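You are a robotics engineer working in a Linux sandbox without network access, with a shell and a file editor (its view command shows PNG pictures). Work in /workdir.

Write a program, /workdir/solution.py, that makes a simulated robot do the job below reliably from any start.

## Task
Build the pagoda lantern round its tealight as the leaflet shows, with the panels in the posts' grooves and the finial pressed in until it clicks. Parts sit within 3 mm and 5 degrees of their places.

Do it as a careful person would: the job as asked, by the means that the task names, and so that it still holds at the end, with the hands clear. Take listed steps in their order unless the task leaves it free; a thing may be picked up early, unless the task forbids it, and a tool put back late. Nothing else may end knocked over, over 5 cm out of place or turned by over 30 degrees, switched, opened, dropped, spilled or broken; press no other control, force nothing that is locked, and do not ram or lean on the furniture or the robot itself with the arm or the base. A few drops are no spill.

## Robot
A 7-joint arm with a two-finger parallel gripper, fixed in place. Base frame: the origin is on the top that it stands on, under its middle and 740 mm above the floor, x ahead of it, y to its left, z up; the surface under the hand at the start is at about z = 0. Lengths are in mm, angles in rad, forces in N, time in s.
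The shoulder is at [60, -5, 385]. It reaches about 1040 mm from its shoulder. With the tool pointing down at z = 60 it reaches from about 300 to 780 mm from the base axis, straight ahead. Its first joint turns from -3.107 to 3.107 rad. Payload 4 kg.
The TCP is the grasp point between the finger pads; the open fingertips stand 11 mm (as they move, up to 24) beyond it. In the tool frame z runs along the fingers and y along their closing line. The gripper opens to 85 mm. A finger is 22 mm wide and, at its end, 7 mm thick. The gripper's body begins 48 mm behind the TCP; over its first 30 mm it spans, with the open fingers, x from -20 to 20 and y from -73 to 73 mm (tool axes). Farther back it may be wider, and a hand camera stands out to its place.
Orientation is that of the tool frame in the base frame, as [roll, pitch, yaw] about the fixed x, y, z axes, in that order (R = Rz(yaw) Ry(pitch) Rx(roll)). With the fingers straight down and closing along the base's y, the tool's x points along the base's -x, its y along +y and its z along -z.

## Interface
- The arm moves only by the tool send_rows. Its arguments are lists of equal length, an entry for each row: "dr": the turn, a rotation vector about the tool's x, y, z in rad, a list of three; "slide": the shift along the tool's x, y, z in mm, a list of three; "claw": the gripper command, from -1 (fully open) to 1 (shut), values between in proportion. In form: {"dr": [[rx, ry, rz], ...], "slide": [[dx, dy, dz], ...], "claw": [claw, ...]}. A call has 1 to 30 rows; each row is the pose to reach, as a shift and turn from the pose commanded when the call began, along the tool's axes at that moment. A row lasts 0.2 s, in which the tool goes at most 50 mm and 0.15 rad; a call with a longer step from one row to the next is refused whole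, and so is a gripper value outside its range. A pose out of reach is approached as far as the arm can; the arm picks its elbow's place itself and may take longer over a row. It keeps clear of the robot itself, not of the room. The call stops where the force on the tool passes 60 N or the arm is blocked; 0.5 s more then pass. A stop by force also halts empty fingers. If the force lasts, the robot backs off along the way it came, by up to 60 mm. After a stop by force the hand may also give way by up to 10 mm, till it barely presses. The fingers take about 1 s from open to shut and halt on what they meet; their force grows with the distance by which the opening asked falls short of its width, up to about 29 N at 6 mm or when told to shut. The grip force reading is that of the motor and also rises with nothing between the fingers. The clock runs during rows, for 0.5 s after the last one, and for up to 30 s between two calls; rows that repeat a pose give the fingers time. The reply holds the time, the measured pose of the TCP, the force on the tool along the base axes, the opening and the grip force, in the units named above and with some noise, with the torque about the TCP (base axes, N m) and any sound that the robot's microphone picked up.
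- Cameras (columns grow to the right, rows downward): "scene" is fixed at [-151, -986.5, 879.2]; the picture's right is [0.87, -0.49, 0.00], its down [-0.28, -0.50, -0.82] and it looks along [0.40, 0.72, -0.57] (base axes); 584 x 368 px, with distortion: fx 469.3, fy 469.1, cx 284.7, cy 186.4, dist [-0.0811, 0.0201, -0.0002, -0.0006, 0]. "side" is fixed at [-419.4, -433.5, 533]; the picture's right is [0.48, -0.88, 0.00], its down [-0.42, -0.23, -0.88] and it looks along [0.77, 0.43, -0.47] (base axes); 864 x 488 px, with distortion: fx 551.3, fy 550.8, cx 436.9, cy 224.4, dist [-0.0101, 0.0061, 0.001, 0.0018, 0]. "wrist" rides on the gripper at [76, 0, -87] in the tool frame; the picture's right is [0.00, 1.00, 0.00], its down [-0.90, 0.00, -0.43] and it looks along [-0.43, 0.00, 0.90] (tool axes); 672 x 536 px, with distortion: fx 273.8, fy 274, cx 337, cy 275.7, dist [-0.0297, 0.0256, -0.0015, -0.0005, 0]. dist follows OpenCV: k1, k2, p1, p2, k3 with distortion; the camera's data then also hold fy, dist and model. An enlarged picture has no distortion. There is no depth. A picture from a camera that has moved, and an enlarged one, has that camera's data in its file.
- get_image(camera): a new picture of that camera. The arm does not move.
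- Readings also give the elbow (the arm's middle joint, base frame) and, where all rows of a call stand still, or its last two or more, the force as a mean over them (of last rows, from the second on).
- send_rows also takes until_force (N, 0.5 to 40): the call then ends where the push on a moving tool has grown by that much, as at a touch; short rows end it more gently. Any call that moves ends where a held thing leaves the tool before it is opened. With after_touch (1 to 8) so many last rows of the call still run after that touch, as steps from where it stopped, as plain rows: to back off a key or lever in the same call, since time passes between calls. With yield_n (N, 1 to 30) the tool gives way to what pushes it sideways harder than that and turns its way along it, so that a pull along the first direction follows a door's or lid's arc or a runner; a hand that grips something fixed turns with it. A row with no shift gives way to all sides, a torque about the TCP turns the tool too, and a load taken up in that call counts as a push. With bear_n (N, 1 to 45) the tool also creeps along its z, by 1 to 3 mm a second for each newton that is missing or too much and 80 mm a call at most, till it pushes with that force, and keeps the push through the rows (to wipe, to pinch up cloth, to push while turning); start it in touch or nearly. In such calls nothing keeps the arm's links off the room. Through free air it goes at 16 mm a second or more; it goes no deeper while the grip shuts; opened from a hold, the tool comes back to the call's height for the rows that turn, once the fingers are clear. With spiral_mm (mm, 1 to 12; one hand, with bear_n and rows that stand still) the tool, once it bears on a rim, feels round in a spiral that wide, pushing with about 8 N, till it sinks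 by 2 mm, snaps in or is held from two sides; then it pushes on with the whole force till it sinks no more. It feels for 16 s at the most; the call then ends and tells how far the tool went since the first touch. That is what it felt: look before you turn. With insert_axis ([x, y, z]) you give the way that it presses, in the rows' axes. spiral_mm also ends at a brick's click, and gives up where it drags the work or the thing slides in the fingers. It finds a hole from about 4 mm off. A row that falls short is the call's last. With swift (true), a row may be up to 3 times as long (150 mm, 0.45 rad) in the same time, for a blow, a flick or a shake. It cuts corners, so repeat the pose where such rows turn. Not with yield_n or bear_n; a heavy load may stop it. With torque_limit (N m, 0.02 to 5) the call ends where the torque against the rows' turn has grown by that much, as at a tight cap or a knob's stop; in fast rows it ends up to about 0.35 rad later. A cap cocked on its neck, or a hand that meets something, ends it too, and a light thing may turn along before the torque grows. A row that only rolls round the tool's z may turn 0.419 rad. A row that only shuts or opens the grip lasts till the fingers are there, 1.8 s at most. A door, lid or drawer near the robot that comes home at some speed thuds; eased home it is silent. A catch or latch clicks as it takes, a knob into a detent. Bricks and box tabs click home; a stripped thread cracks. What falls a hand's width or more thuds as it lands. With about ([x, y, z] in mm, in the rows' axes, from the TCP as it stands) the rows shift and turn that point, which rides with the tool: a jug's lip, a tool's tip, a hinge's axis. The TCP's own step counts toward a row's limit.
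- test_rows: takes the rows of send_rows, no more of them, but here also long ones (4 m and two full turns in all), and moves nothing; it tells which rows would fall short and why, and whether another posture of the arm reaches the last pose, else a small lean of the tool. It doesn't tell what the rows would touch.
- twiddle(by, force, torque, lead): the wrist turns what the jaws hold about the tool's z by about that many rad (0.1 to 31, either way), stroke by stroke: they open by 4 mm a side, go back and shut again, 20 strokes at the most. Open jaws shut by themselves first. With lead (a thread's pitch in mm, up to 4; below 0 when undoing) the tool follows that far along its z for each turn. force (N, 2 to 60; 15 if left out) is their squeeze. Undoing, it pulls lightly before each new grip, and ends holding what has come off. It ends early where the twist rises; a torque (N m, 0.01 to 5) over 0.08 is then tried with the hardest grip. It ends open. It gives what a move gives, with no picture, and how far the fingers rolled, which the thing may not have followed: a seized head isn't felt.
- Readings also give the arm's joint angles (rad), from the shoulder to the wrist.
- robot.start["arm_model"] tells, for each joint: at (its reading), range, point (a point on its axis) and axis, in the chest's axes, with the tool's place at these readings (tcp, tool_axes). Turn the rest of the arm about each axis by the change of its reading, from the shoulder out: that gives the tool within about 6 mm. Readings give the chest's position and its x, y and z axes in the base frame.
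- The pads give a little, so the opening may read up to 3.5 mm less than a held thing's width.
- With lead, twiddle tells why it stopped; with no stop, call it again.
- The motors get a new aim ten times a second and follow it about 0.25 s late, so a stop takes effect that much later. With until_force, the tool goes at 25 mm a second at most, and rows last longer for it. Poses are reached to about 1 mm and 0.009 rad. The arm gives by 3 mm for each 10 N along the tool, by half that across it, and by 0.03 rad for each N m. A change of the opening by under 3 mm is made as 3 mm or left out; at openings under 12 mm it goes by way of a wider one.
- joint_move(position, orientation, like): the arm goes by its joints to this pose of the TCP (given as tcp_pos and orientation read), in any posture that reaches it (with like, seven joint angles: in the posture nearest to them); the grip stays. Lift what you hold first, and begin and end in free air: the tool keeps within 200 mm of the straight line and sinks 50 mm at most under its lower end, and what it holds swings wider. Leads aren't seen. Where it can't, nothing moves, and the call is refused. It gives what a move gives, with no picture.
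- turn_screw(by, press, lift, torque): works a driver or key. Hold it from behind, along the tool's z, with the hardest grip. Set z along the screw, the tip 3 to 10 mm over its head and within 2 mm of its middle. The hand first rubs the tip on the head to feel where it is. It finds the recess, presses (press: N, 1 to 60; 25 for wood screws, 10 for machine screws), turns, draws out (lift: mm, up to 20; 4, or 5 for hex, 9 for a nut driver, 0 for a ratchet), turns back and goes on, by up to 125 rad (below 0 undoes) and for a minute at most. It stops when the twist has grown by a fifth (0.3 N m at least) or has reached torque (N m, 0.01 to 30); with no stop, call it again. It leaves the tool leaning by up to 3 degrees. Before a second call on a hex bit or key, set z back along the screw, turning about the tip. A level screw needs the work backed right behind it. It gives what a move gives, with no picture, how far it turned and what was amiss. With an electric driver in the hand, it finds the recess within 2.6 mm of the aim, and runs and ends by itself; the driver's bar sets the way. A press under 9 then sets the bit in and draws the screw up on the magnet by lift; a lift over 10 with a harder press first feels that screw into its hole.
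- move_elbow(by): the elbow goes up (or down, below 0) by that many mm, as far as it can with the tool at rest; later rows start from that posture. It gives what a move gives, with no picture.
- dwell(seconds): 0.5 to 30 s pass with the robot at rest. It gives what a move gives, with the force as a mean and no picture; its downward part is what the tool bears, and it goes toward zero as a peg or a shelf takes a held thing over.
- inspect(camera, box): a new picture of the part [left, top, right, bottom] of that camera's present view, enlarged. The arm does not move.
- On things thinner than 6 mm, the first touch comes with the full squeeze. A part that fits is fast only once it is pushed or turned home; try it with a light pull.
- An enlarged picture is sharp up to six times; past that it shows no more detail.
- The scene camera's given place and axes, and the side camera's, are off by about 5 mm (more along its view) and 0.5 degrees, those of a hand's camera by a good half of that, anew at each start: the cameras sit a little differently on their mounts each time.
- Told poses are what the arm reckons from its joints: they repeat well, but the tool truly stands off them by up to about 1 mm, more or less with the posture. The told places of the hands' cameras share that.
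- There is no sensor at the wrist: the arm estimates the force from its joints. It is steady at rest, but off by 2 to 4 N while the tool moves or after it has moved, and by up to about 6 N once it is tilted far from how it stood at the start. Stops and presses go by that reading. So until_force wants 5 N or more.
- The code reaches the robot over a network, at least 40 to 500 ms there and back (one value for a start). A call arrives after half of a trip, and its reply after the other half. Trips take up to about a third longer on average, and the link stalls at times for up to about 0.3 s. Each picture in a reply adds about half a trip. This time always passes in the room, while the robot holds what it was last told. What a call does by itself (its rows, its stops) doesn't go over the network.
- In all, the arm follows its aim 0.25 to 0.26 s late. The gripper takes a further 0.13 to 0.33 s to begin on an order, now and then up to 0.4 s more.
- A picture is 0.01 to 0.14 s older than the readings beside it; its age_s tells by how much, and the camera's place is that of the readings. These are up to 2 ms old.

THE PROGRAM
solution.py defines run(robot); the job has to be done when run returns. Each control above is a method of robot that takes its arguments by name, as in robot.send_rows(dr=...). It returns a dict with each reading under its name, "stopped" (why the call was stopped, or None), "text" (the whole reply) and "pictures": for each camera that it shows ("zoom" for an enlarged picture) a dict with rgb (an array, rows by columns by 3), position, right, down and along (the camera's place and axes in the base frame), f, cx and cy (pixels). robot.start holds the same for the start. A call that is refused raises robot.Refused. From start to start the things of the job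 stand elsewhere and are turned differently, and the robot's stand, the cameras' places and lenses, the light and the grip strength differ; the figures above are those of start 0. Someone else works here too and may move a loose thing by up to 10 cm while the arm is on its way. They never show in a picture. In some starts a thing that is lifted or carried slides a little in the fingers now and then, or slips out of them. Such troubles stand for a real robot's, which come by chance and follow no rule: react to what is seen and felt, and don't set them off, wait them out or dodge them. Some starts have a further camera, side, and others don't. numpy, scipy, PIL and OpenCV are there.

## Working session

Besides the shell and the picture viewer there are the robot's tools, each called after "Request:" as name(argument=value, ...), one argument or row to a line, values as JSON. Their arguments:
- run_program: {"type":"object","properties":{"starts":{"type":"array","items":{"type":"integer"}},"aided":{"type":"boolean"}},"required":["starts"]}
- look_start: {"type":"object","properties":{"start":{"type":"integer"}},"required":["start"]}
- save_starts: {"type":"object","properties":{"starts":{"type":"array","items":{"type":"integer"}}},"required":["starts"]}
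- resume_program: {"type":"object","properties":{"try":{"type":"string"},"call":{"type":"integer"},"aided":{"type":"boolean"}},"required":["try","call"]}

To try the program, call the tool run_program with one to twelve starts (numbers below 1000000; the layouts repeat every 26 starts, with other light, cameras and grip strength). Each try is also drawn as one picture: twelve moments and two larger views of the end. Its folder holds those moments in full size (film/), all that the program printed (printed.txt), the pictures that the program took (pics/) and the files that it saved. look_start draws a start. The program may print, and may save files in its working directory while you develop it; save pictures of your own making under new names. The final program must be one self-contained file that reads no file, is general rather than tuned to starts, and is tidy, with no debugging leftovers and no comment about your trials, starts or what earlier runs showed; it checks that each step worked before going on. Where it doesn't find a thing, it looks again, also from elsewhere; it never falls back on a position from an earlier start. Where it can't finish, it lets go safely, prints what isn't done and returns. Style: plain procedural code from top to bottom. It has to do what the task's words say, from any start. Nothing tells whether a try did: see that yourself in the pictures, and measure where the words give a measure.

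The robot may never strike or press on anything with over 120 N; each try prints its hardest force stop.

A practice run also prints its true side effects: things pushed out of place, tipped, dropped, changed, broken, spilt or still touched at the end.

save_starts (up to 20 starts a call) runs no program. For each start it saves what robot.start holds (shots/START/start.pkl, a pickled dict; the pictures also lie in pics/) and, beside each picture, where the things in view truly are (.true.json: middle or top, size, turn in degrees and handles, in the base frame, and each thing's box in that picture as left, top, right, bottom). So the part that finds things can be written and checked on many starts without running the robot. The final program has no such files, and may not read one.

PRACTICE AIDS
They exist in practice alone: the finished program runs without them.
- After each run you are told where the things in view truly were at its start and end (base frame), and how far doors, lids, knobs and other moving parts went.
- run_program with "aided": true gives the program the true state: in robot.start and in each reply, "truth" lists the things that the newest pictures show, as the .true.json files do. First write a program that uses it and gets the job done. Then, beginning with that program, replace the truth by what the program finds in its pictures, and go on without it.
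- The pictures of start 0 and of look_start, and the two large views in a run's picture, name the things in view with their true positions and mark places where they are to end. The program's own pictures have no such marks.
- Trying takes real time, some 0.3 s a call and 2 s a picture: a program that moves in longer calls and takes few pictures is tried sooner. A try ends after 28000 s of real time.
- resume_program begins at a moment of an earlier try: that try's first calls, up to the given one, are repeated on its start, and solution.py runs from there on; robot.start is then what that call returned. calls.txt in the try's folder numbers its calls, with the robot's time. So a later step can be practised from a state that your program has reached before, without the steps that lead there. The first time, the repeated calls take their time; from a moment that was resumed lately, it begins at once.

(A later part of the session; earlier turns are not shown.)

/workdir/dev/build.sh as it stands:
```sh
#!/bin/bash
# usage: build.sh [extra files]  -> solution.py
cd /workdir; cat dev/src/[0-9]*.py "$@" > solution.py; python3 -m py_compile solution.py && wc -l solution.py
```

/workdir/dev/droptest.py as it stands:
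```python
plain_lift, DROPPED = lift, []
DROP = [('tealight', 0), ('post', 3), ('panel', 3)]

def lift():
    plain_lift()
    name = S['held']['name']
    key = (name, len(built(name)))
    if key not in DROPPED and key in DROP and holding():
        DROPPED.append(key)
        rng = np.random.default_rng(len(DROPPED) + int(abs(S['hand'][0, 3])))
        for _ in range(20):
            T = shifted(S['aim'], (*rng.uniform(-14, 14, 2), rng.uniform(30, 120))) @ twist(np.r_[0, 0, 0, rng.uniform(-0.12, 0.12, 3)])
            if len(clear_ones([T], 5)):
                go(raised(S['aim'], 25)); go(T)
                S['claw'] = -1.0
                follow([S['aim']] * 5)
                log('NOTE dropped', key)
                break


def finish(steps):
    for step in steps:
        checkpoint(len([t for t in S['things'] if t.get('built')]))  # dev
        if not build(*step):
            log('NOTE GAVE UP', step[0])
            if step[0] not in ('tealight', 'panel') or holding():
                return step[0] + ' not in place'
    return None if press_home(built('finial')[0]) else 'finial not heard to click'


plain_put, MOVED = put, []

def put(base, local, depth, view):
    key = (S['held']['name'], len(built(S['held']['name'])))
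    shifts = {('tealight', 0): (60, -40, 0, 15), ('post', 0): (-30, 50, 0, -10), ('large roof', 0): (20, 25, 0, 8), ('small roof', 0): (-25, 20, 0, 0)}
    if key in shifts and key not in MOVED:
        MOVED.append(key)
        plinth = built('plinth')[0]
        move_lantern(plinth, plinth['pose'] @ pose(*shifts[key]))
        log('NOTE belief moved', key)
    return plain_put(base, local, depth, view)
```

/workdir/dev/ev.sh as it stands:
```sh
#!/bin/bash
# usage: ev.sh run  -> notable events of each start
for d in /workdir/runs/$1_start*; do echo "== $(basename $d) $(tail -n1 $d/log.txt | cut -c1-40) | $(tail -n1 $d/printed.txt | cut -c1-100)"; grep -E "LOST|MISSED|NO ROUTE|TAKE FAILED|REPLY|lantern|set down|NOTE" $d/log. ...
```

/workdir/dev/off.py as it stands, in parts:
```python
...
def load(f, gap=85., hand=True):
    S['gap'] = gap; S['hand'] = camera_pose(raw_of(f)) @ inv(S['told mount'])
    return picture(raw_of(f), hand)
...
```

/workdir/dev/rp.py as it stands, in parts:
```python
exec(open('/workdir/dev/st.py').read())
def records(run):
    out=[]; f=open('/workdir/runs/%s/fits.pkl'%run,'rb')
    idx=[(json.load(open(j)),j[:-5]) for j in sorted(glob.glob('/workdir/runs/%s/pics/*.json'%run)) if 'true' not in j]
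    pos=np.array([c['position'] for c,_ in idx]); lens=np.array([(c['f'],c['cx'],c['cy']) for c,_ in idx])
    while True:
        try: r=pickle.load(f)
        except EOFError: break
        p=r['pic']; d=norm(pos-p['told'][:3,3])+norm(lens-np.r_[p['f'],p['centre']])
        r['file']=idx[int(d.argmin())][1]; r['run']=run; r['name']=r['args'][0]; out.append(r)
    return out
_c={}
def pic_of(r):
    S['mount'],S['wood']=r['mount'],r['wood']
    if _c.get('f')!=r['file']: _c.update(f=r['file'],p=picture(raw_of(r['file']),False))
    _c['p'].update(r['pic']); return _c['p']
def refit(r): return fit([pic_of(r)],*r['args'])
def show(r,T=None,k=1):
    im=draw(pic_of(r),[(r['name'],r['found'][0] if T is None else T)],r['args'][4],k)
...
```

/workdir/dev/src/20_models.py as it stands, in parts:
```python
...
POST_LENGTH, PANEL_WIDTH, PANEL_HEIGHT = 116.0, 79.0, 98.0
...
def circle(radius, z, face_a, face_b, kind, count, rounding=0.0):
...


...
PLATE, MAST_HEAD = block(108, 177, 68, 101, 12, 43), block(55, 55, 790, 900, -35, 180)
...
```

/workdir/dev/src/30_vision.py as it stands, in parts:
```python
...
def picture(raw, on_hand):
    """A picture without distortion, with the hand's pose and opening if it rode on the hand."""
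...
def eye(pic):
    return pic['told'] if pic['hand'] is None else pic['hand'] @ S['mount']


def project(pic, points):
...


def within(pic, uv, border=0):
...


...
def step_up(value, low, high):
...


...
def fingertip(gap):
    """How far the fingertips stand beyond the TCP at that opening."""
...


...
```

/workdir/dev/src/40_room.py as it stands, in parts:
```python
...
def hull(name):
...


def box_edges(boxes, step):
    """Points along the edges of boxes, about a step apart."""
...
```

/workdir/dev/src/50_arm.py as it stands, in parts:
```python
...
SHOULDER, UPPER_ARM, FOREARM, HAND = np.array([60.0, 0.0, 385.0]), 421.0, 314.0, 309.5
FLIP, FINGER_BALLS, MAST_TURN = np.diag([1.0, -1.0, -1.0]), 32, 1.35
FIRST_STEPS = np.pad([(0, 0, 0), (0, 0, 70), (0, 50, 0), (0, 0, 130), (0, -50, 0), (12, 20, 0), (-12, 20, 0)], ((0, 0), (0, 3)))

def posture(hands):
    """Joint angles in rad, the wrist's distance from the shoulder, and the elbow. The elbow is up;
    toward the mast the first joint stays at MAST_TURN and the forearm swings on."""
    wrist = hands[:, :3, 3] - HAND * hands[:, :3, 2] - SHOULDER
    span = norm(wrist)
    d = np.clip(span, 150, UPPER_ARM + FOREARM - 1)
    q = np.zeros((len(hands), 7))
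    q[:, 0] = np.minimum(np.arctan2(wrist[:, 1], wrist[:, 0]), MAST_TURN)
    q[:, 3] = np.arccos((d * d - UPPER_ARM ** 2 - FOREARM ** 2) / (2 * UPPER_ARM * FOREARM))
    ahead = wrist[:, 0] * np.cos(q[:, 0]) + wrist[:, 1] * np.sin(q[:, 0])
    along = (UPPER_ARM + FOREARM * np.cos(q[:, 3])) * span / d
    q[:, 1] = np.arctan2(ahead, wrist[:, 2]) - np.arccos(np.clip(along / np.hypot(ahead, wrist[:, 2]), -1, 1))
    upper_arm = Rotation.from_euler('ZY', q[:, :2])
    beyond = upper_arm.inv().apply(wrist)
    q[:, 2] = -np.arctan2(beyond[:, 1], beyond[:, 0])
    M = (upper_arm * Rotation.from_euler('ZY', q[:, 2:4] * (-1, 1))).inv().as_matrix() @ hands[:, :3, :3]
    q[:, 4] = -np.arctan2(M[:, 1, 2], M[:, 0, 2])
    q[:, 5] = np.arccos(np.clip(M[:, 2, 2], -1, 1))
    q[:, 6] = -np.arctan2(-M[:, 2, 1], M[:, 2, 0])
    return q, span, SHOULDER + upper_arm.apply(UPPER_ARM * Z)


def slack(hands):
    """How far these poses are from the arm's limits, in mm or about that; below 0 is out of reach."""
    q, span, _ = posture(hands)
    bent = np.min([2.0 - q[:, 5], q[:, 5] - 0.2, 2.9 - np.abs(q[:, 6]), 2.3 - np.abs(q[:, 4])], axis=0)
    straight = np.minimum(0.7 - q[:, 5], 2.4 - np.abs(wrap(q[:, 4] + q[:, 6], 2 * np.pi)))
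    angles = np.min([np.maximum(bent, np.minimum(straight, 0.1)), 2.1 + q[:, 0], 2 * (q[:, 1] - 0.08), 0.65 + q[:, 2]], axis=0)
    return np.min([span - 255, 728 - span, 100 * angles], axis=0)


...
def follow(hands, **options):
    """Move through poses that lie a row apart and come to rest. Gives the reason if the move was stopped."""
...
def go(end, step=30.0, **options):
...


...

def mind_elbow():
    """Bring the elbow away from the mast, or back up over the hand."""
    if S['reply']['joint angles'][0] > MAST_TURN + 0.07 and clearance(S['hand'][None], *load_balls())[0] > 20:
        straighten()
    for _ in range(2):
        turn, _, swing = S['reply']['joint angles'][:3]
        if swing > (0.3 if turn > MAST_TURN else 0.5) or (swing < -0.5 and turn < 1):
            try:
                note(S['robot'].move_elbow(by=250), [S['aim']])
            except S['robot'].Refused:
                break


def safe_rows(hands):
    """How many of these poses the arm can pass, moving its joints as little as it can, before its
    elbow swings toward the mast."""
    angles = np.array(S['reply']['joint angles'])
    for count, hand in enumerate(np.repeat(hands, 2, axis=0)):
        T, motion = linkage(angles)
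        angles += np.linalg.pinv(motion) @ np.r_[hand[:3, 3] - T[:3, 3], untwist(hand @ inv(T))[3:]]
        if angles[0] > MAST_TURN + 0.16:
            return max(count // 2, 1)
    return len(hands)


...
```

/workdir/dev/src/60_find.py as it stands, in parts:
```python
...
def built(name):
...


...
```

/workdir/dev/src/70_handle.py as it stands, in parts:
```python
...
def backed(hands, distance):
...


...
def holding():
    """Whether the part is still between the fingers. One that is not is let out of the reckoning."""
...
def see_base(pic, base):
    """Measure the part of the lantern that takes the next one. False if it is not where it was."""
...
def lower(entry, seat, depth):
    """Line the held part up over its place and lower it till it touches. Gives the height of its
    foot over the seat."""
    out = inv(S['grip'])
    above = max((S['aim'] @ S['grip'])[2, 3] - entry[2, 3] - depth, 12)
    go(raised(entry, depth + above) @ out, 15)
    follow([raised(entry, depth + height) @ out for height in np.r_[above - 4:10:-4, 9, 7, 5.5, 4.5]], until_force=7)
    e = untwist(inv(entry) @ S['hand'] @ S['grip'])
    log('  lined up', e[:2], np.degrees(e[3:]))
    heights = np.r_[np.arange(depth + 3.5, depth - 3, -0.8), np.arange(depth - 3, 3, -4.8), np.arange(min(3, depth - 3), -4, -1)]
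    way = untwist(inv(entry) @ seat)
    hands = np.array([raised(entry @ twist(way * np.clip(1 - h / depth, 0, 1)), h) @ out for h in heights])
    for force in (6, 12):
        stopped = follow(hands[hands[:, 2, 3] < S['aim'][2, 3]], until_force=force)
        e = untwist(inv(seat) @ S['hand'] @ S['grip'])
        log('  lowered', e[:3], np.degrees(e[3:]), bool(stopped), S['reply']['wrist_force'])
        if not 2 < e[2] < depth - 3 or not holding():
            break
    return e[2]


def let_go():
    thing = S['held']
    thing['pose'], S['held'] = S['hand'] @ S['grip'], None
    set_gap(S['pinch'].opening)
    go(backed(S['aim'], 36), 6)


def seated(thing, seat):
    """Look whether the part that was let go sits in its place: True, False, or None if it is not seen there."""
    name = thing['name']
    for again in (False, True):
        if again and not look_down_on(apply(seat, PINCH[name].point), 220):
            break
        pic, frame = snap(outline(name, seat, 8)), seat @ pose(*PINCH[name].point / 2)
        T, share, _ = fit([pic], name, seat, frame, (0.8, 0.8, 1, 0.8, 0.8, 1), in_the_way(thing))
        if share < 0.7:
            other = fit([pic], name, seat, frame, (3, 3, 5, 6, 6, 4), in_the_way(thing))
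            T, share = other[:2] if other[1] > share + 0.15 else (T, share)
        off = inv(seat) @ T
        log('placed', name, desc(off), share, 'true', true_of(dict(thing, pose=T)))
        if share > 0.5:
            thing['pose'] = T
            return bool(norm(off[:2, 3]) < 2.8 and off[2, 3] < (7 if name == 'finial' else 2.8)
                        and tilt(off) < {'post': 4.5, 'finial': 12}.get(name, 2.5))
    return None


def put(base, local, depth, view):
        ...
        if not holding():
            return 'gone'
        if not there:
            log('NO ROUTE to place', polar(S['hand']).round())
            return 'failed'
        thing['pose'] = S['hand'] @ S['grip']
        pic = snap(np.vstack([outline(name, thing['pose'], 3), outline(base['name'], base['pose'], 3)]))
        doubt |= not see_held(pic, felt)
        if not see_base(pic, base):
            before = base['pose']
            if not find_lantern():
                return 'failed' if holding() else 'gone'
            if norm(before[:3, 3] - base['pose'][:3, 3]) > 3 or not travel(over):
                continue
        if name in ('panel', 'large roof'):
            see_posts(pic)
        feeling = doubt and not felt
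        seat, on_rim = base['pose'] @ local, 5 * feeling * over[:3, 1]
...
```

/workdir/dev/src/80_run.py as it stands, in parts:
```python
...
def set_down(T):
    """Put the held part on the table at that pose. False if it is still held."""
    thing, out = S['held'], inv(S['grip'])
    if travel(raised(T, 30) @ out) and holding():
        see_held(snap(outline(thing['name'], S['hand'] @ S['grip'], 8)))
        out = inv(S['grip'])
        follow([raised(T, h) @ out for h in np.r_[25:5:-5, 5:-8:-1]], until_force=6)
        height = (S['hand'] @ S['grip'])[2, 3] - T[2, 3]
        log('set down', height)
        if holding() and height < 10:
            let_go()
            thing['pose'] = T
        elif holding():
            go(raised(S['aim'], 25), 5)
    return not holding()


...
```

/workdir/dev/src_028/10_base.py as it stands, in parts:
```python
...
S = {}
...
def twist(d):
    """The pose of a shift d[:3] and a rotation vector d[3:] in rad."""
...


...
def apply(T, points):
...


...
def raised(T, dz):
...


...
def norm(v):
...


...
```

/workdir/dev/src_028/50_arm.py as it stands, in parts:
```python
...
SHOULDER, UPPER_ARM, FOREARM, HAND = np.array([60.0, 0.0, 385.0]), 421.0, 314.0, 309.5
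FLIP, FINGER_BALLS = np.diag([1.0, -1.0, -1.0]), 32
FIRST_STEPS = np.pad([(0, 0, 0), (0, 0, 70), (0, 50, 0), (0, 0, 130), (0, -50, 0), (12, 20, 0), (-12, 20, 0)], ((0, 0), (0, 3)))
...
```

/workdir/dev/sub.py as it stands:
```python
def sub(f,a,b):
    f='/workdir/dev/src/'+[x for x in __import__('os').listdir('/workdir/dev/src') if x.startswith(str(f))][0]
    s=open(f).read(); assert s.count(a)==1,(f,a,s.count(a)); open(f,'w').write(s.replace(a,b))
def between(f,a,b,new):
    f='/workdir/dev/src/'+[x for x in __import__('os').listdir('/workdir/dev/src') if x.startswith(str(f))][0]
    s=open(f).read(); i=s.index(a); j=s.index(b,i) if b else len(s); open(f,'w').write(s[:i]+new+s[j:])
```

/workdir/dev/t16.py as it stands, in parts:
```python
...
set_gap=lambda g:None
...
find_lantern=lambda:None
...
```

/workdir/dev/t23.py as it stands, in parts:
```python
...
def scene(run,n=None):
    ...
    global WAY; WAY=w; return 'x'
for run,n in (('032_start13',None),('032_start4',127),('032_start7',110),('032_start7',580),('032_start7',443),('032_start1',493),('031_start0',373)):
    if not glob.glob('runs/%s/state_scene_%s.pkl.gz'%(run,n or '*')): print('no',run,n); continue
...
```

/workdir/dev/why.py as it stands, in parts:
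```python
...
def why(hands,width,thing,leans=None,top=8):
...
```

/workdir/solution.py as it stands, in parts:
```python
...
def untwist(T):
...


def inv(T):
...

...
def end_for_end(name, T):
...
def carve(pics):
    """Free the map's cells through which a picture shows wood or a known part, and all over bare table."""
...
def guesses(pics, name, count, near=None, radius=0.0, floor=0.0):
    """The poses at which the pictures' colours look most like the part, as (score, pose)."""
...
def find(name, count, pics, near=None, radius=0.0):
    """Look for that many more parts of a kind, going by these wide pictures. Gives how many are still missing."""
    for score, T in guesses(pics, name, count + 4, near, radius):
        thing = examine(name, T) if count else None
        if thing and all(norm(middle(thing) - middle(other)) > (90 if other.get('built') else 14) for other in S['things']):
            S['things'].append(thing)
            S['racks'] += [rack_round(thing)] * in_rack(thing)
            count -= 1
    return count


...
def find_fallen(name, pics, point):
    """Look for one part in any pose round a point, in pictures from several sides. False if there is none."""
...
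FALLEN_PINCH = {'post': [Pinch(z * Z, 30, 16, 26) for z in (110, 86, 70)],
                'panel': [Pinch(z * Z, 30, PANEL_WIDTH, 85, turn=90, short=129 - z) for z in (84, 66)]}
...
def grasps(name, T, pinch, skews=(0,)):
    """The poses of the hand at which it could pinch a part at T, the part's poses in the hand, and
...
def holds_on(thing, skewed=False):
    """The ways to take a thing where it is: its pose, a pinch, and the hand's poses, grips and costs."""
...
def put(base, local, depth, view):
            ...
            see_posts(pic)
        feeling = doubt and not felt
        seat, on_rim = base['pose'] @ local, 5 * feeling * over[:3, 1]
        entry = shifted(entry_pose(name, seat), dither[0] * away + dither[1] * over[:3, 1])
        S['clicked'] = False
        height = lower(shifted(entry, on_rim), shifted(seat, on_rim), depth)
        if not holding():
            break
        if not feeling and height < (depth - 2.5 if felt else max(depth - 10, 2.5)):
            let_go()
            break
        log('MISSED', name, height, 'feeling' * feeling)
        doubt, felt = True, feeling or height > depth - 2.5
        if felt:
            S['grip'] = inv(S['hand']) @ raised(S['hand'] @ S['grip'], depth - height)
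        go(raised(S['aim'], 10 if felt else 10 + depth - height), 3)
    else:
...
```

```bash
cd /workdir; awk '($1>=27 && $1<=33) || ($1>=171 && $1<=179)' runs/033_start1/joints.txt | sed 's/  */ /g' | cut -c1-100; grep -a -m1 "^\[176.*REPLY" runs/033_start1/log.txt | cut -c130-300; echo; awk -F'[][ ]' '$2>=262 && $2<=312' runs/033_start9/log.txt | sed 's/  */ /g' | cut -c1-170 | grep -v "examine" | head -24
```

```text
27 send_rows [ 444. -460. 380.] [-0.77 0.74 0.28 0.85 -0.19 1.56 0.1 ] 85.3 0.0
28 send_rows [360. 237. 316.] [ 1.02 0.38 0.17 1.76 0.25 1.18 -1.7 ] 85.3 0.0
29 send_rows [215. 286. 301.] [ 1.44 0.33 0.06 1.93 0.35 1.15 -2.26] 85.3 0.1
30 send_rows [196. 286. 298.] [ 1.49 0.32 0.05 1.96 0.36 1.14 -2.33] 85.3 0.0
31 send_rows [196. 286. 298.] [ 1.49 0.32 0.05 1.95 0.36 1.14 -2.33] 85.3 0.0
32 send_rows [198. 289. 298.] [ 1.16 0.17 0.05 2.06 -0.01 0.91 -1.79] 85.3 0.1
33 send_rows [192. 223. 232.] [ 1.47 0.13 0.18 2.48 0.47 0.46 -1.51] 85.3 0.0
172 send_rows [182. 264. 229.] [ 0.45 0.38 -0.31 2.23 -0.46 0.74 2.26] 16.1 37.5
176 send_rows [144. 295. 266.] [ 1.56 0.2 0.32 2.16 -0.09 0.79 -0.77] 16.1 37.5
177 send_rows [147. 304. 289.] [ 1.56 0.17 0.31 2.1 -0.07 0.88 -0.79] 16.1 37.5
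178 joint_move [146. 303. 289.] [ 1.32 0.17 0.03 2.09 -0.01 0.88 -0.86] 16.1 38.4
179 send_rows [152. 348. 356.] [ 1.43 0.18 0.15 1.83 -0.03 1.14 -2.3 ] 16.1 38.0
measured one {'the forearm leant on something, up to 20 N': ''}

[278 738 74] confirm post [666.78 192.78 8.06 -0.08 0. 47.22] 0.66
[278 738 75] plan post cost 8.86 pick [ 18. 637. 124. -0. -0. 30.] place [ 19. 277. 156. 0. -0. -10.]
[282 747 75] take post [665.98 192.33 9.52 0.14 -0.48 47.49] moved [-0.87 0.28 1.45] 0.61 true ([666.0, 193.0, 84.0], -134.0, 0, [26.0, 142.0])
[286 757 75] gap 15.9 30.8 [-0.19 0.13 -0.14]
[290 767 76] held post [0.19 0.15 5.1 ] [-0.18 -1.95 -0.02] 0.57 [0.57 0.46 0.42 0.43 0.59]
[290 767 76] base plinth [358.37 142.83 -0.29 0.11 -0.12 9.52] [ 0.37 0.03 -0.12] 0.94
[292 773 76] lined up [1.19 0.34] [ 0.18 -0.27 0.25]
[293 776 76] lowered [ 0.53 -0.09 5. ] [ 0.14 -0.19 0.21] True [-0.1, -1.0, 0.8]
[294 778 76] lowered [0.19 0.42 5.09] [ 0.07 0.15 -0.15] True [-0.2, -0.9, 0.7]
[294 778 76] MISSED post 5.09 feeling
[297 783 77] held post [-3.65 0.29 -0.41] [ 0.13 2.1 -0.06] 0.85 [0.85 0.85]
[297 783 77] base plinth [358.32 142.9 -0.04 0.12 -0.13 9.56] [-0.04 0.08 0.25] 0.93
[299 788 77] lined up [ 0.51 -0.06] [-0.06 -0.14 0.12]
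[300 793 77] lowered [-0.71 0.08 -0.84] [-0.11 -0.08 -0. ] True [0.1, 0.0, 1.8]
[303 798 77] placed post [-0.05 -0.04 -0.42 -0.11 -0.38 0.37] 0.89 true ([322.0, 92.0, 66.0], -170.0, 0, [8.0, 124.0])
[303 798 77] plan panel cost 5.14 pick [ 32. 612. 105. -2. 8. 13.] place [ 18. 323. 253. 1. 8. -8.]
[303 798 77] plan panel cost 5.44 pick [ 25. 636. 105. -3. 7. 20.] place [ 18. 323. 253. 1. 8. -8.]
[303 798 77] plan panel cost 5.13 pick [ 29. 504. 106. -2. 8. 16.] place [ 18. 323. 253. 1. 8. -8.]
[303 798 77] plan panel cost 5.49 pick [ 20. 533. 106. -4. 7. 25.] place [ 18. 323. 253. 1. 8. -8.]
[307 807 78] take panel [501.57 240.28 7.24 0.08 -0.19 44.8 ] moved [0.17 0.19 0.11] 0.63 true ([502.0, 240.0, 57.0], -135.0, 0, [8.0, 106.0])
[309 811 78] TAKE FAILED stopped in row 3: the force on the tool changed by as much as was asked; the commanded pose now lies on the row's line, as far along as the tool 
[311 815 78] plan panel cost 13.95 pick [ 28. 501. 106. 2. -8. -164.] place [ 18. 323. 253. 1. 8. -8.]
```

```bash
cd /workdir && cat > dev/t25.py <<'E'
exec(open('/workdir/dev/why.py').read())
import pickle
ims=[]
for d in sorted(glob.glob('shots/*/start.pkl'))[:26]:
    s=pickle.load(open(d,'rb'))
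    for cam in ('scene','side'):
        if cam not in s['pictures']: continue
        p=picture(s['pictures'][cam],False); uv=project(p,np.array([(-35,180,850.),(-35,180,600)]))
        if within(p,uv,25).all() and len(ims)<4:
            k=3; im=cv2.resize(p['rgb'].astype(np.uint8),None,fx=k,fy=k)
            for q in box_edges([MAST_HEAD],12): cv2.circle(im,tuple(np.rint((project(p,q)+.5)*k).astype(int)),1,(255,0,0),-1)
            for z in (500,600,700): cv2.circle(im,tuple(np.rint((project(p,np.array((-53,180,z)))+.5)*k).astype(int)),3,(0,255,0),-1)
            c=((uv.mean(0))*k).astype(int); ims.append(np.pad(im,((400,400),(400,400),(0,0)))[c[1]+400-230:c[1]+400+200,c[0]+400-140:c[0]+400+140]); print(d,cam,eye(p)[:3,3].round())
print(len(ims))
if ims: cv2.imwrite('out/a.png',np.hstack(ims)[:,:,::-1])
E
python3 dev/t25.py; ls runs/033_start1/film | head -20 | tr '\n' ' '
```

```text
shots/135/start.pkl scene [ 287.  837. 1273.]
shots/19/start.pkl side [  319. -2732.   750.]
shots/27/start.pkl side [ -64.  268. 1215.]
3
00_0s.png 01_56s.png 02_114s.png 03_173s.png 04_280s.png 05_445s.png 06_703s.png 07_931s.png 08_1149s.png 09_1346s.png 10_1660s.png 11_1990s.png 
```

View /workdir/out/a.png

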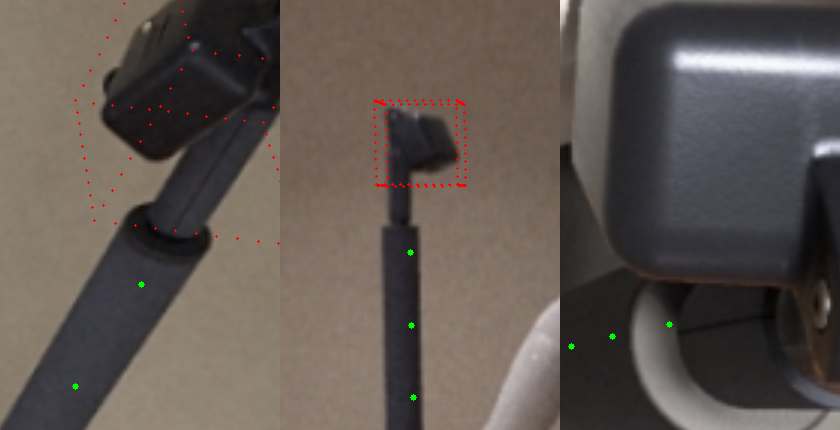

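```bash
cd /workdir && awk -F'[][ ]' '$2>=400 && $2<=470' runs/033_start1/log.txt | sed 's/  */ /g' | cut -c1-150 | grep -vE "examine|fallen" | head -12; python3 - <<'E'
exec(open('dev/sub.py').read())
sub(50,"np.diag([1.0, -1.0, -1.0]), 32, 1.35","np.diag([1.0, -1.0, -1.0]), 32, 1.22")
sub(50,"0.65 + q[:, 2]]","0.85 + q[:, 2]]")
sub(50,'''def mind_elbow():
    """Bring the elbow away from the mast, or back up over the hand."""
    if S['reply']['joint angles'][0] > MAST_TURN + 0.07 and''','''def turn_left(angles):
    """How far the first joint may still turn toward the mast, whose head meets only a high elbow."""
    return MAST_TURN + 0.14 + 0.16 * step_up(angles[1], 0.55, 0.75) - angles[0]


def mind_elbow():
    """Bring the elbow away from the mast, or back up over the hand."""
    if turn_left(S['reply']['joint angles']) < 0.08 and''')
sub(50,"        if angles[0] > MAST_TURN + 0.16:","        if turn_left(angles) < 0:")
sub(50,"        if swing > (0.3 if turn > MAST_TURN else 0.5) or (swing < -0.5 and turn < 1):","        if swing > (0.3 if turn > MAST_TURN else 0.5) or (swing < -0.5 and turn < 0.8):")
between(70,"def let_go(","def seated(",'''def let_go():
    """Open the fingers and draw them back till they are clear of the part."""
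    thing, opening = S['held'], S['pinch'].opening
    thing['pose'], S['held'] = S['hand'] @ S['grip'], None
    points = apply(S['grip'], box_edges(hull(thing['name']), 5))
    between = points[np.abs(points[:, 0]) < 16, 2]
    set_gap(opening)
    go(backed(S['aim'], max(36, fingertip(0) + 4 - between.min(initial=0))), 6)


''')
sub(80,"""            if holding():
                return False
""","""            if holding():
                return False
            find_lantern()
""")
E
dev/build.sh; python3 dev/t16.py 2>&1 | cut -c1-150 | tail -22
```

```text
[415 915 124] FOUND panel [278.93 339.16 1.47 89.97 0.07 32.17] 89.97 0.76 [305.03 297.68 1.5 ] true ([305.0, 299.0, 2.0], -148.0, 90, [0.0, 3.0])
[415 915 124] plan panel cost 49.06 pick [ 46. 377. 16. 27. -7. 76.] place [ 58. 230. 236. -29. 55. 28.]
[415 915 124] plan panel cost 49.09 pick [ 49. 381. 16. 27. -8. 74.] place [ 58. 230. 218. -29. 55. 28.]
[420 941 124] take panel [279.39 339.59 2.03 90.66 -0.15 31.97] moved [ 0.62 0.56 -0.13] 0.84 true ([305.0, 299.0, 2.0], -148.0, 90, [0.0, 3.0])
[424 948 124] gap 78.5 37.7 [ 0.54 -0.08 -0.98]
[429 960 125] held panel [ 0.22 -0.11 -1.13] [ 0.1 -0.28 -0.12] 0.95 [0.95 0.95 0.67 0.68 0.95]
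[429 960 125] base plinth [182.39 224.18 0.83 -0.1 0.02 -3.38] [ 0. -0. -0.] 0.0
[434 969 127] lantern [182.39 224.18 0.83 -0.1 0.02 -3.38] 0.0
[435 969 127] lantern [182.5 222.5 0.83 0. 0. 0. ] 0.0
[438 973 128] lantern [182.39 224.18 0.83 -0.1 0.02 -3.38] 0.0
[439 973 128] lantern [182.5 227.5 0.83 0. 0. 0. ] 0.0
[448 990 130] lantern [182.39 224.18 0.83 -0.1 0.02 -3.38] 0.0
2075 solution.py
028_start5 [2]
TAKE 63.56220717823768 [-100.  165.   45.  -18.   29.   31.] 58
1.1125400066375732
route 34
lift [ 0.  0. 12.]
route out 34
028_start23 [29, 181]
plan upper storey cost 12.68888961966151 pick [102. 315.  50.  -0.   0. -29.] place [-23. 346. 242.   0.  -0. -33.]
route 28
lift [ 0.  0. 16.]
route out 31
027_start12 [3, 6]
plan upper storey cost 28.269943635112735 pick [ 61. 178.  49.  23.  16. -55.] place [ 26. 401. 241.  18.  21. -41.]
route 20
lift [ 0.  0. 12.]
route out 24
site inf (np.float64(12.565055197594662), array([37.59, 13.68,  0.  ]))
travel [ 92. 301.  72.  25.  16. -58.] True
1.7362887859344482
```

```bash
cd /workdir && python3 - <<'E'
exec(open('dev/sub.py').read())
sub(70,"        if not see_base(pic, base):\n","        base_hidden = S['pinch'].width == PANEL_WIDTH\n        if not base_hidden and not see_base(pic, base):\n")
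sub(70,"""    hands = np.array([raised(entry @ twist(way * np.clip(1 - h / depth, 0, 1)), h) @ out for h in heights])
""","""    hands = np.array([raised(entry @ twist(way * np.clip(1 - h / depth, 0, 1)), h) @ out for h in heights if h > S['pinch'].short - 7])
""")
sub(70,"""        stopped = follow(hands[hands[:, 2, 3] < S['aim'][2, 3]], until_force=force)
""","""        stopped = follow(hands[min((hands[:, 2, 3] > S['aim'][2, 3]).sum(), len(hands) - 1):], until_force=force)
""")
sub(70,"        if not 2 < e[2] < depth - 3 or not holding():","        if not (stopped and 2 < e[2] < depth - 3 and holding()):")
s=open('dev/droptest.py').read()
s=s.replace("DROP = [('tealight', 0), ('post', 3), ('panel', 3)]","DROP = [('panel', 3)]\nONLY = lambda: norm(built('plinth')[0]['pose'][:2, 3] - (183, 224)) < 15")
s=s.replace("key in DROP and holding()","key in DROP and holding() and ONLY()").replace("if key in shifts and key not in MOVED:","if key in shifts and key not in MOVED and ONLY():")
s=s.replace("('tealight', 0): (60, -40, 0, 15), ('post', 0): (-30, 50, 0, -10), ","")
s=s[:s.index("def finish(")]+s[s.index("plain_put, MOVED"):]
open('dev/droptest.py','w').write(s)
E
dev/build.sh dev/droptest.py
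```

```text
2112 solution.py
```

Request:
run_program(
  starts=[1,5,23,17],
  aided=true,
)

```text
start 1: the program ran to its end; ended at 718 s after 339 calls; force stops 0; side effects: none; picture: runs/034_start1/film.png
truly, at the start (base frame, mm): lantern plinth middle [183.0, 224.0, 12.0], turned -3.0 degrees; battery tealight middle [311.0, -95.0, 17.0], turned 92.0 degrees; grooved post middle [295.0, 551.0, 66.0], turned -90.0 degrees; fretwork panel middle [135.0, 536.0, 57.0], turned -90.0 degrees; grooved post middle [295.0, 497.0, 66.0], turned -90.0 degrees; fretwork panel middle [135.0, 424.0, 57.0], turned -90.0 degrees; grooved post middle [295.0, 443.0, 66.0], turned -90.0 degrees; fretwork panel middle [215.0, 536.0, 57.0], turned -90.0 degrees; grooved post middle [295.0, 389.0, 66.0], turned -90.0 degrees; fretwork panel middle [215.0, 424.0, 57.0], turned -90.0 degrees; large roof middle [345.0, -306.0, 27.0], turned -178.0 degrees; upper storey middle [241.0, -97.0, 25.0], turned -57.0 degrees; small roof middle [73.0, -261.0, 23.0], turned -121.0 degrees; brass finial middle [251.0, 25.0, 10.0], turned -128.0 degrees
truly, at the end (base frame, mm): lantern plinth middle [183.0, 224.0, 12.0], turned -3.0 degrees; battery tealight middle [183.0, 224.0, 35.0], turned -161.0 degrees; grooved post middle [141.0, 271.0, 66.0], turned -94.0 degrees; fretwork panel middle [16.0, 665.0, 2.0], turned 131.0 degrees; grooved post middle [136.0, 183.0, 66.0], turned 87.0 degrees; fretwork panel middle [227.0, 222.0, 73.0], turned -93.0 degrees; grooved post middle [229.0, 266.0, 66.0], turned -93.0 degrees; fretwork panel middle [186.0, 268.0, 73.0], turned 177.0 degrees; grooved post middle [224.0, 178.0, 66.0], turned -93.0 degrees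; fretwork panel middle [139.0, 228.0, 73.0], turned -93.0 degrees; large roof middle [345.0, -306.0, 27.0], turned -178.0 degrees; upper storey middle [241.0, -97.0, 25.0], turned -57.0 degrees; small roof middle [73.0, -261.0, 23.0], turned -121.0 degrees; brass finial middle [251.0, 25.0, 10.0], turned -128.0 degrees
Not done: not in place: panel, large roof, upper storey, small roof, finial

start 5: the program ran to its end; ended at 1110 s after 404 calls; force stops 0; side effects: none; picture: runs/034_start5/film.png
truly, at the start (base frame, mm): lantern plinth middle [396.0, 25.0, 12.0], turned 116.0 degrees; battery tealight middle [180.0, 53.0, 17.0], turned -168.0 degrees; grooved post middle [570.0, -351.0, 66.0], turned 135.0 degrees; fretwork panel middle [672.0, -227.0, 57.0], turned 135.0 degrees; grooved post middle [532.0, -313.0, 66.0], turned 135.0 degrees; fretwork panel middle [593.0, -148.0, 57.0], turned 135.0 degrees; grooved post middle [494.0, -274.0, 66.0], turned 135.0 degrees; fretwork panel middle [616.0, -284.0, 57.0], turned 135.0 degrees; grooved post middle [455.0, -236.0, 66.0], turned 135.0 degrees; fretwork panel middle [537.0, -204.0, 57.0], turned 135.0 degrees; large roof middle [231.0, 231.0, 27.0], turned 127.0 degrees; small roof middle [23.0, 331.0, 23.0], turned -25.0 degrees; brass finial middle [280.0, 102.0, 10.0], turned 128.0 degrees
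truly, at the end (base frame, mm): lantern plinth middle [396.0, 25.0, 12.0], turned 116.0 degrees; battery tealight middle [396.0, 25.0, 35.0], turned 172.0 degrees; grooved post middle [455.0, 4.0, 66.0], turned -154.0 degrees; fretwork panel middle [356.0, 6.0, 73.0], turned 116.0 degrees; grooved post middle [376.0, -34.0, 66.0], turned -154.0 degrees; fretwork panel middle [436.0, 44.0, 73.0], turned 116.0 degrees; grooved post middle [417.0, 83.0, 66.0], turned -154.0 degrees; fretwork panel middle [415.0, -15.0, 73.0], turned -154.0 degrees; grooved post middle [337.0, 46.0, 66.0], turned -155.0 degrees; fretwork panel middle [377.0, 64.0, 73.0], turned -154.0 degrees; large roof middle [397.0, 26.0, 144.0], turned -155.0 degrees; upper storey middle [397.0, 25.0, 187.0], turned -155.0 degrees; small roof middle [397.0, 26.0, 228.0], turned -65.0 degrees; brass finial middle [397.0, 26.0, 264.0], turned -81.0 degrees
The lantern is built and the finial clicked.

start 23: the program ran to its end; ended at 819 s after 368 calls; force stops 0; side effects: none; picture: runs/034_start23/film.png
truly, at the start (base frame, mm): lantern plinth middle [376.0, -138.0, 12.0], turned -147.0 degrees; battery tealight middle [226.0, -119.0, 17.0], turned -31.0 degrees; grooved post middle [570.0, -351.0, 66.0], turned 135.0 degrees; fretwork panel middle [672.0, -227.0, 57.0], turned 135.0 degrees; grooved post middle [532.0, -313.0, 66.0], turned 135.0 degrees; fretwork panel middle [593.0, -148.0, 57.0], turned 135.0 degrees; grooved post middle [494.0, -274.0, 66.0], turned 135.0 degrees; fretwork panel middle [616.0, -284.0, 57.0], turned 135.0 degrees; grooved post middle [455.0, -236.0, 66.0], turned 135.0 degrees; fretwork panel middle [537.0, -204.0, 57.0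], turned 135.0 degrees; large roof middle [306.0, 148.0, 27.0], turned 145.0 degrees; upper storey middle [-4.0, 308.0, 25.0], turned 73.0 degrees; small roof middle [158.0, 376.0, 23.0], turned 105.0 degrees; brass finial middle [142.0, 64.0, 10.0], turned 81.0 degrees; leaflet middle [387.0, -456.0, 133.0], turned 138.0 degrees
truly, at the end (base frame, mm): lantern plinth middle [377.0, -138.0, 12.0], turned -147.0 degrees; battery tealight middle [376.0, -137.0, 35.0], turned 2.0 degrees; grooved post middle [316.0, -125.0, 66.0], turned 124.0 degrees; fretwork panel middle [414.0, -113.0, 73.0], turned 123.0 degrees; grooved post middle [438.0, -150.0, 66.0], turned 123.0 degrees; fretwork panel middle [352.0, -100.0, 73.0], turned -147.0 degrees; grooved post middle [389.0, -76.0, 66.0], turned 123.0 degrees; fretwork panel middle [401.0, -174.0, 73.0], turned -147.0 degrees; grooved post middle [364.0, -198.0, 66.0], turned -147.0 degrees; fretwork panel middle [340.0, -161.0, 73.0], turned 123.0 degrees; large roof middle [377.0, -138.0, 144.0], turned -57.0 degrees; upper storey middle [377.0, -138.0, 187.0], turned -57.0 degrees; small roof middle [377.0, -138.0, 228.0], turned -57.0 degrees; brass finial middle [377.0, -138.0, 264.0], turned -117.0 degrees
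The lantern is built and the finial clicked.

start 17: the program ran to its end; ended at 851 s after 370 calls; force stops 0; side effects: none; picture: runs/034_start17/film.png
truly, at the start (base frame, mm): lantern plinth middle [209.0, 244.0, 12.0], turned 55.0 degrees; battery tealight middle [314.0, 91.0, 17.0], turned -43.0 degrees; grooved post middle [345.0, 551.0, 66.0], turned -90.0 degrees; fretwork panel middle [185.0, 536.0, 57.0], turned -90.0 degrees; grooved post middle [345.0, 497.0, 66.0], turned -90.0 degrees; fretwork panel middle [185.0, 424.0, 57.0], turned -90.0 degrees; grooved post middle [345.0, 443.0, 66.0], turned -90.0 degrees; fretwork panel middle [265.0, 536.0, 57.0], turned -90.0 degrees; grooved post middle [345.0, 389.0, 66.0], turned -90.0 degrees; fretwork panel middle [265.0, 424.0, 57.0], turned -90.0 degrees; large roof middle [510.0, 77.0, 27.0], turned 129.0 degrees; upper storey middle [404.0, -285.0, 25.0], turned 137.0 degrees; small roof middle [179.0, -204.0, 23.0], turned -109.0 degrees; brass finial middle [156.0, 62.0, 10.0], turned -45.0 degrees; leaflet middle [527.0, 565.0, 133.0], turned -90.0 degrees
truly, at the end (base frame, mm): lantern plinth middle [209.0, 244.0, 12.0], turned 55.0 degrees; battery tealight middle [209.0, 244.0, 35.0], turned -10.0 degrees; grooved post middle [220.0, 183.0, 66.0], turned -124.0 degrees; fretwork panel middle [173.0, 270.0, 73.0], turned -125.0 degrees; grooved post middle [148.0, 233.0, 66.0], turned -35.0 degrees; fretwork panel middle [245.0, 220.0, 73.0], turned -125.0 degrees; grooved post middle [270.0, 255.0, 66.0], turned -125.0 degrees; fretwork panel middle [183.0, 208.0, 73.0], turned -35.0 degrees; grooved post middle [198.0, 305.0, 66.0], turned -125.0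 degrees; fretwork panel middle [234.0, 281.0, 73.0], turned -35.0 degrees; large roof middle [210.0, 244.0, 144.0], turned 145.0 degrees; upper storey middle [210.0, 244.0, 187.0], turned -124.0 degrees; small roof middle [210.0, 244.0, 228.0], turned -35.0 degrees; brass finial middle [210.0, 244.0, 264.0], turned -20.0 degrees
The lantern is built and the finial clicked.
```

```bash
cd /workdir && W=150 dev/ev.sh 034 14
```

```text
== 034_start1 [339 718 72] END rss 442 | Not done: not in place: panel, large roof, upper storey, small roof, finial
[286 608 53] REPLY send_rows None {'heard': 'thud'}
[286 611 53] NOTE dropped ('panel', 3)
[286 611 53] LOST panel [125. 525.9 176. 178.47 11.3 89.71] true ([16.0, 665.0, 2.0], 131.0, 90, [0.0, 3.0])
== 034_start17 [370 851 65] END rss 426 | The lantern is built and the finial clicked.
[221 505 47] MISSED panel 99.84 feeling
[264 605 53] MISSED panel 100.14 feeling
== 034_start23 [368 819 62] END rss 429 | The lantern is built and the finial clicked.
[199 435 44] MISSED panel 99.86 feeling
[222 488 48] MISSED panel 101.87 feeling
[282 628 55] MISSED large roof 6.06 feeling
== 034_start5 [404 1110 73] END rss 424 | The lantern is built and the finial clicked.
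[309 856 62] set down 0.57
[315 871 64] lantern [396.85 25.95 116.71 -0.04 0.04 115.34] 1.0
[377 1043 71] MISSED finial 2.86 
[383 1056 72] MISSED finial 11.28 feeling
```

```bash
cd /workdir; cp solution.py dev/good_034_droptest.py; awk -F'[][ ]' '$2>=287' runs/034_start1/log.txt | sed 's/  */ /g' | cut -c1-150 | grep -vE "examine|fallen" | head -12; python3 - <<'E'
exec(open('dev/sub.py').read())
sub(70,"max(depth - 10, 2.5)):","max(depth - 10, 2.5 + S['pinch'].short)):")
E
cat > dev/t24.py <<'E'
src=open('/workdir/dev/t23.py').read(); exec(src[:src.index('for run,n in')])
name,pics,point=scene('034_start1'); find_fallen(name,pics,point); th=S['things'][-1]; carve(pics)
print([len(h[2]) for h in holds_on(th)])
for V in (th['pose'],end_for_end('panel',th['pose'])):
  for p in FALLEN_PINCH['panel']:
    hs=grasps('panel',V,p)[0]; why(hs[hs[:,2,2]<0],0,th,top=2)
E
python3 dev/t24.py
```

```text
[332 690 71] FOUND panel [ 52.92 696.86 1.06 -90. 1.37 131.28] 90.0 0.8 [ 16.1 664.54 1.06] true ([16.0, 665.0, 2.0], 131.0, 90, [0.0, 3.0])
[339 718 72] END rss 442
FOUND panel [ 52.9 696.9   1.1 -90.    1.4 131.3] 90.0 0.8 [ 16.1 664.5   1.1] true ([16.0, 665.0, 2.0], 131.0, 90, [0.0, 3.0])
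[]
[ 96. 647.  17. -24. -15. -54.] None reach -72 fingers -4.8 body 24.7 nomap 24.7
[ 97. 642.  16.  12.  10. -56.] None reach -72 fingers -6.0 body 27.0 nomap 27.0
[ 95. 655.  17.  27.  21. 126.] None reach -72 fingers -4.1 body -8.4 nomap -8.4
[ 95. 655.  17.  27.  21. -54.] None reach -72 fingers -4.1 body -8.4 nomap -8.4
[ 91. 689.  17. -27. -21. 130.] None reach -72 fingers -4.1 body 23.0 nomap 23.0
[ 91. 688.  14.  -1.   1. -50.] None reach -72 fingers -7.3 body 27.8 nomap 27.8
[ 93. 674.  17.  16.  15. 128.] None reach -72 fingers -5.4 body 13.9 nomap 13.9
[ 93. 677.  14.  -1.   1. -51.] None reach -72 fingers -7.3 body 27.8 nomap 27.8
```

```bash
cd /workdir && python3 - <<'E'
exec(open('dev/sub.py').read())
between(50,"def posture(","    q[:, 1] = np.arctan2(ahead",'''def mast_turn(bow):
    """How far the first joint turns toward the mast with the upper arm bowed so far. Its head meets a high elbow."""
    return 1.22 + 0.26 * step_up(bow, 0.55, 0.85)


def posture(hands):
    """Joint angles in rad, the wrist's distance from the shoulder, and the elbow. The elbow is up;
    toward the mast the first joint stays behind and the forearm swings on."""
    wrist = hands[:, :3, 3] - HAND * hands[:, :3, 2] - SHOULDER
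    span = norm(wrist)
    d = np.clip(span, 150, UPPER_ARM + FOREARM - 1)
    q = np.zeros((len(hands), 7))
    q[:, 3] = np.arccos((d * d - UPPER_ARM ** 2 - FOREARM ** 2) / (2 * UPPER_ARM * FOREARM))
    along = (UPPER_ARM + FOREARM * np.cos(q[:, 3])) * span / d
    bow = np.arccos(wrist[:, 2] / span) - np.arccos(along / span)
    q[:, 0] = np.minimum(np.arctan2(wrist[:, 1], wrist[:, 0]), mast_turn(bow))
    ahead = wrist[:, 0] * np.cos(q[:, 0]) + wrist[:, 1] * np.sin(q[:, 0])
''')
sub(50,"FLIP, FINGER_BALLS, MAST_TURN = np.diag([1.0, -1.0, -1.0]), 32, 1.22","FLIP, FINGER_BALLS = np.diag([1.0, -1.0, -1.0]), 32")
between(50,"def turn_left(","def mind_elbow(",'''def turn_left(angles):
    """How far the first joint may still turn toward the mast."""
    return mast_turn(angles[1]) + 0.14 - angles[0]


''')
sub(50,"(0.3 if turn > MAST_TURN else 0.5)","(0.3 if turn > 1.2 else 0.5)")
E
dev/build.sh; python3 dev/t16.py 2>&1 | cut -c1-150 | grep -E "plan|TAKE|site|route"; python3 dev/t24.py | head -5
```

```text
2082 solution.py
TAKE 63.56220717823768 [-100.  165.   45.  -18.   29.   31.] 58
route 34
route out 34
plan upper storey cost 9.528926390218018 pick [102. 315.  50.  -0.   0. -29.] place [-23. 346. 242.   0.  -0. -33.]
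route 28
route out 31
plan upper storey cost 28.269943635112735 pick [ 61. 178.  49.  23.  16. -55.] place [ 26. 401. 241.  18.  21. -41.]
route 20
route out 24
site inf (np.float64(10.724347492430033), array([-6.95, 39.39,  0.  ]))
FOUND panel [ 52.9 696.9   1.1 -90.    1.4 131.3] 90.0 0.8 [ 16.1 664.5   1.1] true ([16.0, 665.0, 2.0], 131.0, 90, [0.0, 3.0])
[12, 12, 14, 12]
[ 96. 645.  14.  -1.   1. -55.] None reach 30 fingers -7.3 body 27.8 nomap 27.8
[ 97. 642.  15.   6.   6. -56.] None reach 36 fingers -6.7 body 27.8 nomap 27.8
[ 95. 656.  14.  -1.   1. -54.] None reach 33 fingers -7.3 body 27.8 nomap 27.8
```

```bash
cd /workdir && cat > dev/final.sh <<'E'
#!/bin/bash
# strips the dev lines -> solution.py
cd /workdir; python3 - <<'P'
import glob,re,ast
src=''.join(open(f).read() for f in sorted(glob.glob('dev/src/[0-9]*.py')) if '89_log' not in f)
lines=[l for l in src.split('\n') if not re.match(r'\s*log\(',l) and not l.endswith('# dev')]
open('solution.py','w').write('\n'.join(lines).rstrip('\n')+'\n')
tree=ast.parse(open('solution.py').read())
names={n.id for n in ast.walk(tree) if isinstance(n,ast.Name) and isinstance(n.ctx,ast.Load)}
for f in tree.body:
    if isinstance(f,ast.FunctionDef):
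        if f.name not in names and f.name!='run': print('unused def',f.name)
        st={n.id for n in ast.walk(f) if isinstance(n,ast.Name) and isinstance(n.ctx,ast.Store)}|{a.arg for a in f.args.args}
        ld={n.id for n in ast.walk(f) if isinstance(n,ast.Name) and isinstance(n.ctx,ast.Load)}
        if st-ld-{'_'}: print('unused in',f.name,st-ld-{'_'})
    elif isinstance(f,ast.Assign):
        for n in ast.walk(f):
            if isinstance(n,ast.Name) and isinstance(n.ctx,ast.Store) and n.id not in names: print('unused const',n.id)
for bad in ('desc','log','true_of','checkpoint','open'):
    if bad in names: print('LEFT',bad)
P
python3 -m py_compile solution.py && wc -l solution.py
E
chmod +x dev/final.sh; dev/final.sh; grep -n "e = untwist(inv(entry)" dev/src/*.py
```

```text
unused in find {'score'}
1958 solution.py
dev/src/70_handle.py:278:    e = untwist(inv(entry) @ S['hand'] @ S['grip'])
```

```bash
cd /workdir && python3 - <<'E'
exec(open('dev/sub.py').read())
sub(70,"    e = untwist(inv(entry) @ S['hand'] @ S['grip'])\n","    e = untwist(inv(entry) @ S['hand'] @ S['grip'])  # dev\n")
sub(60,"for score, T in guesses(pics, name, count + 4","for _, T in guesses(pics, name, count + 4")
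E
dev/final.sh; dev/build.sh; cp solution.py dev/good_035.py
```

```text
1957 solution.py
2082 solution.py
```

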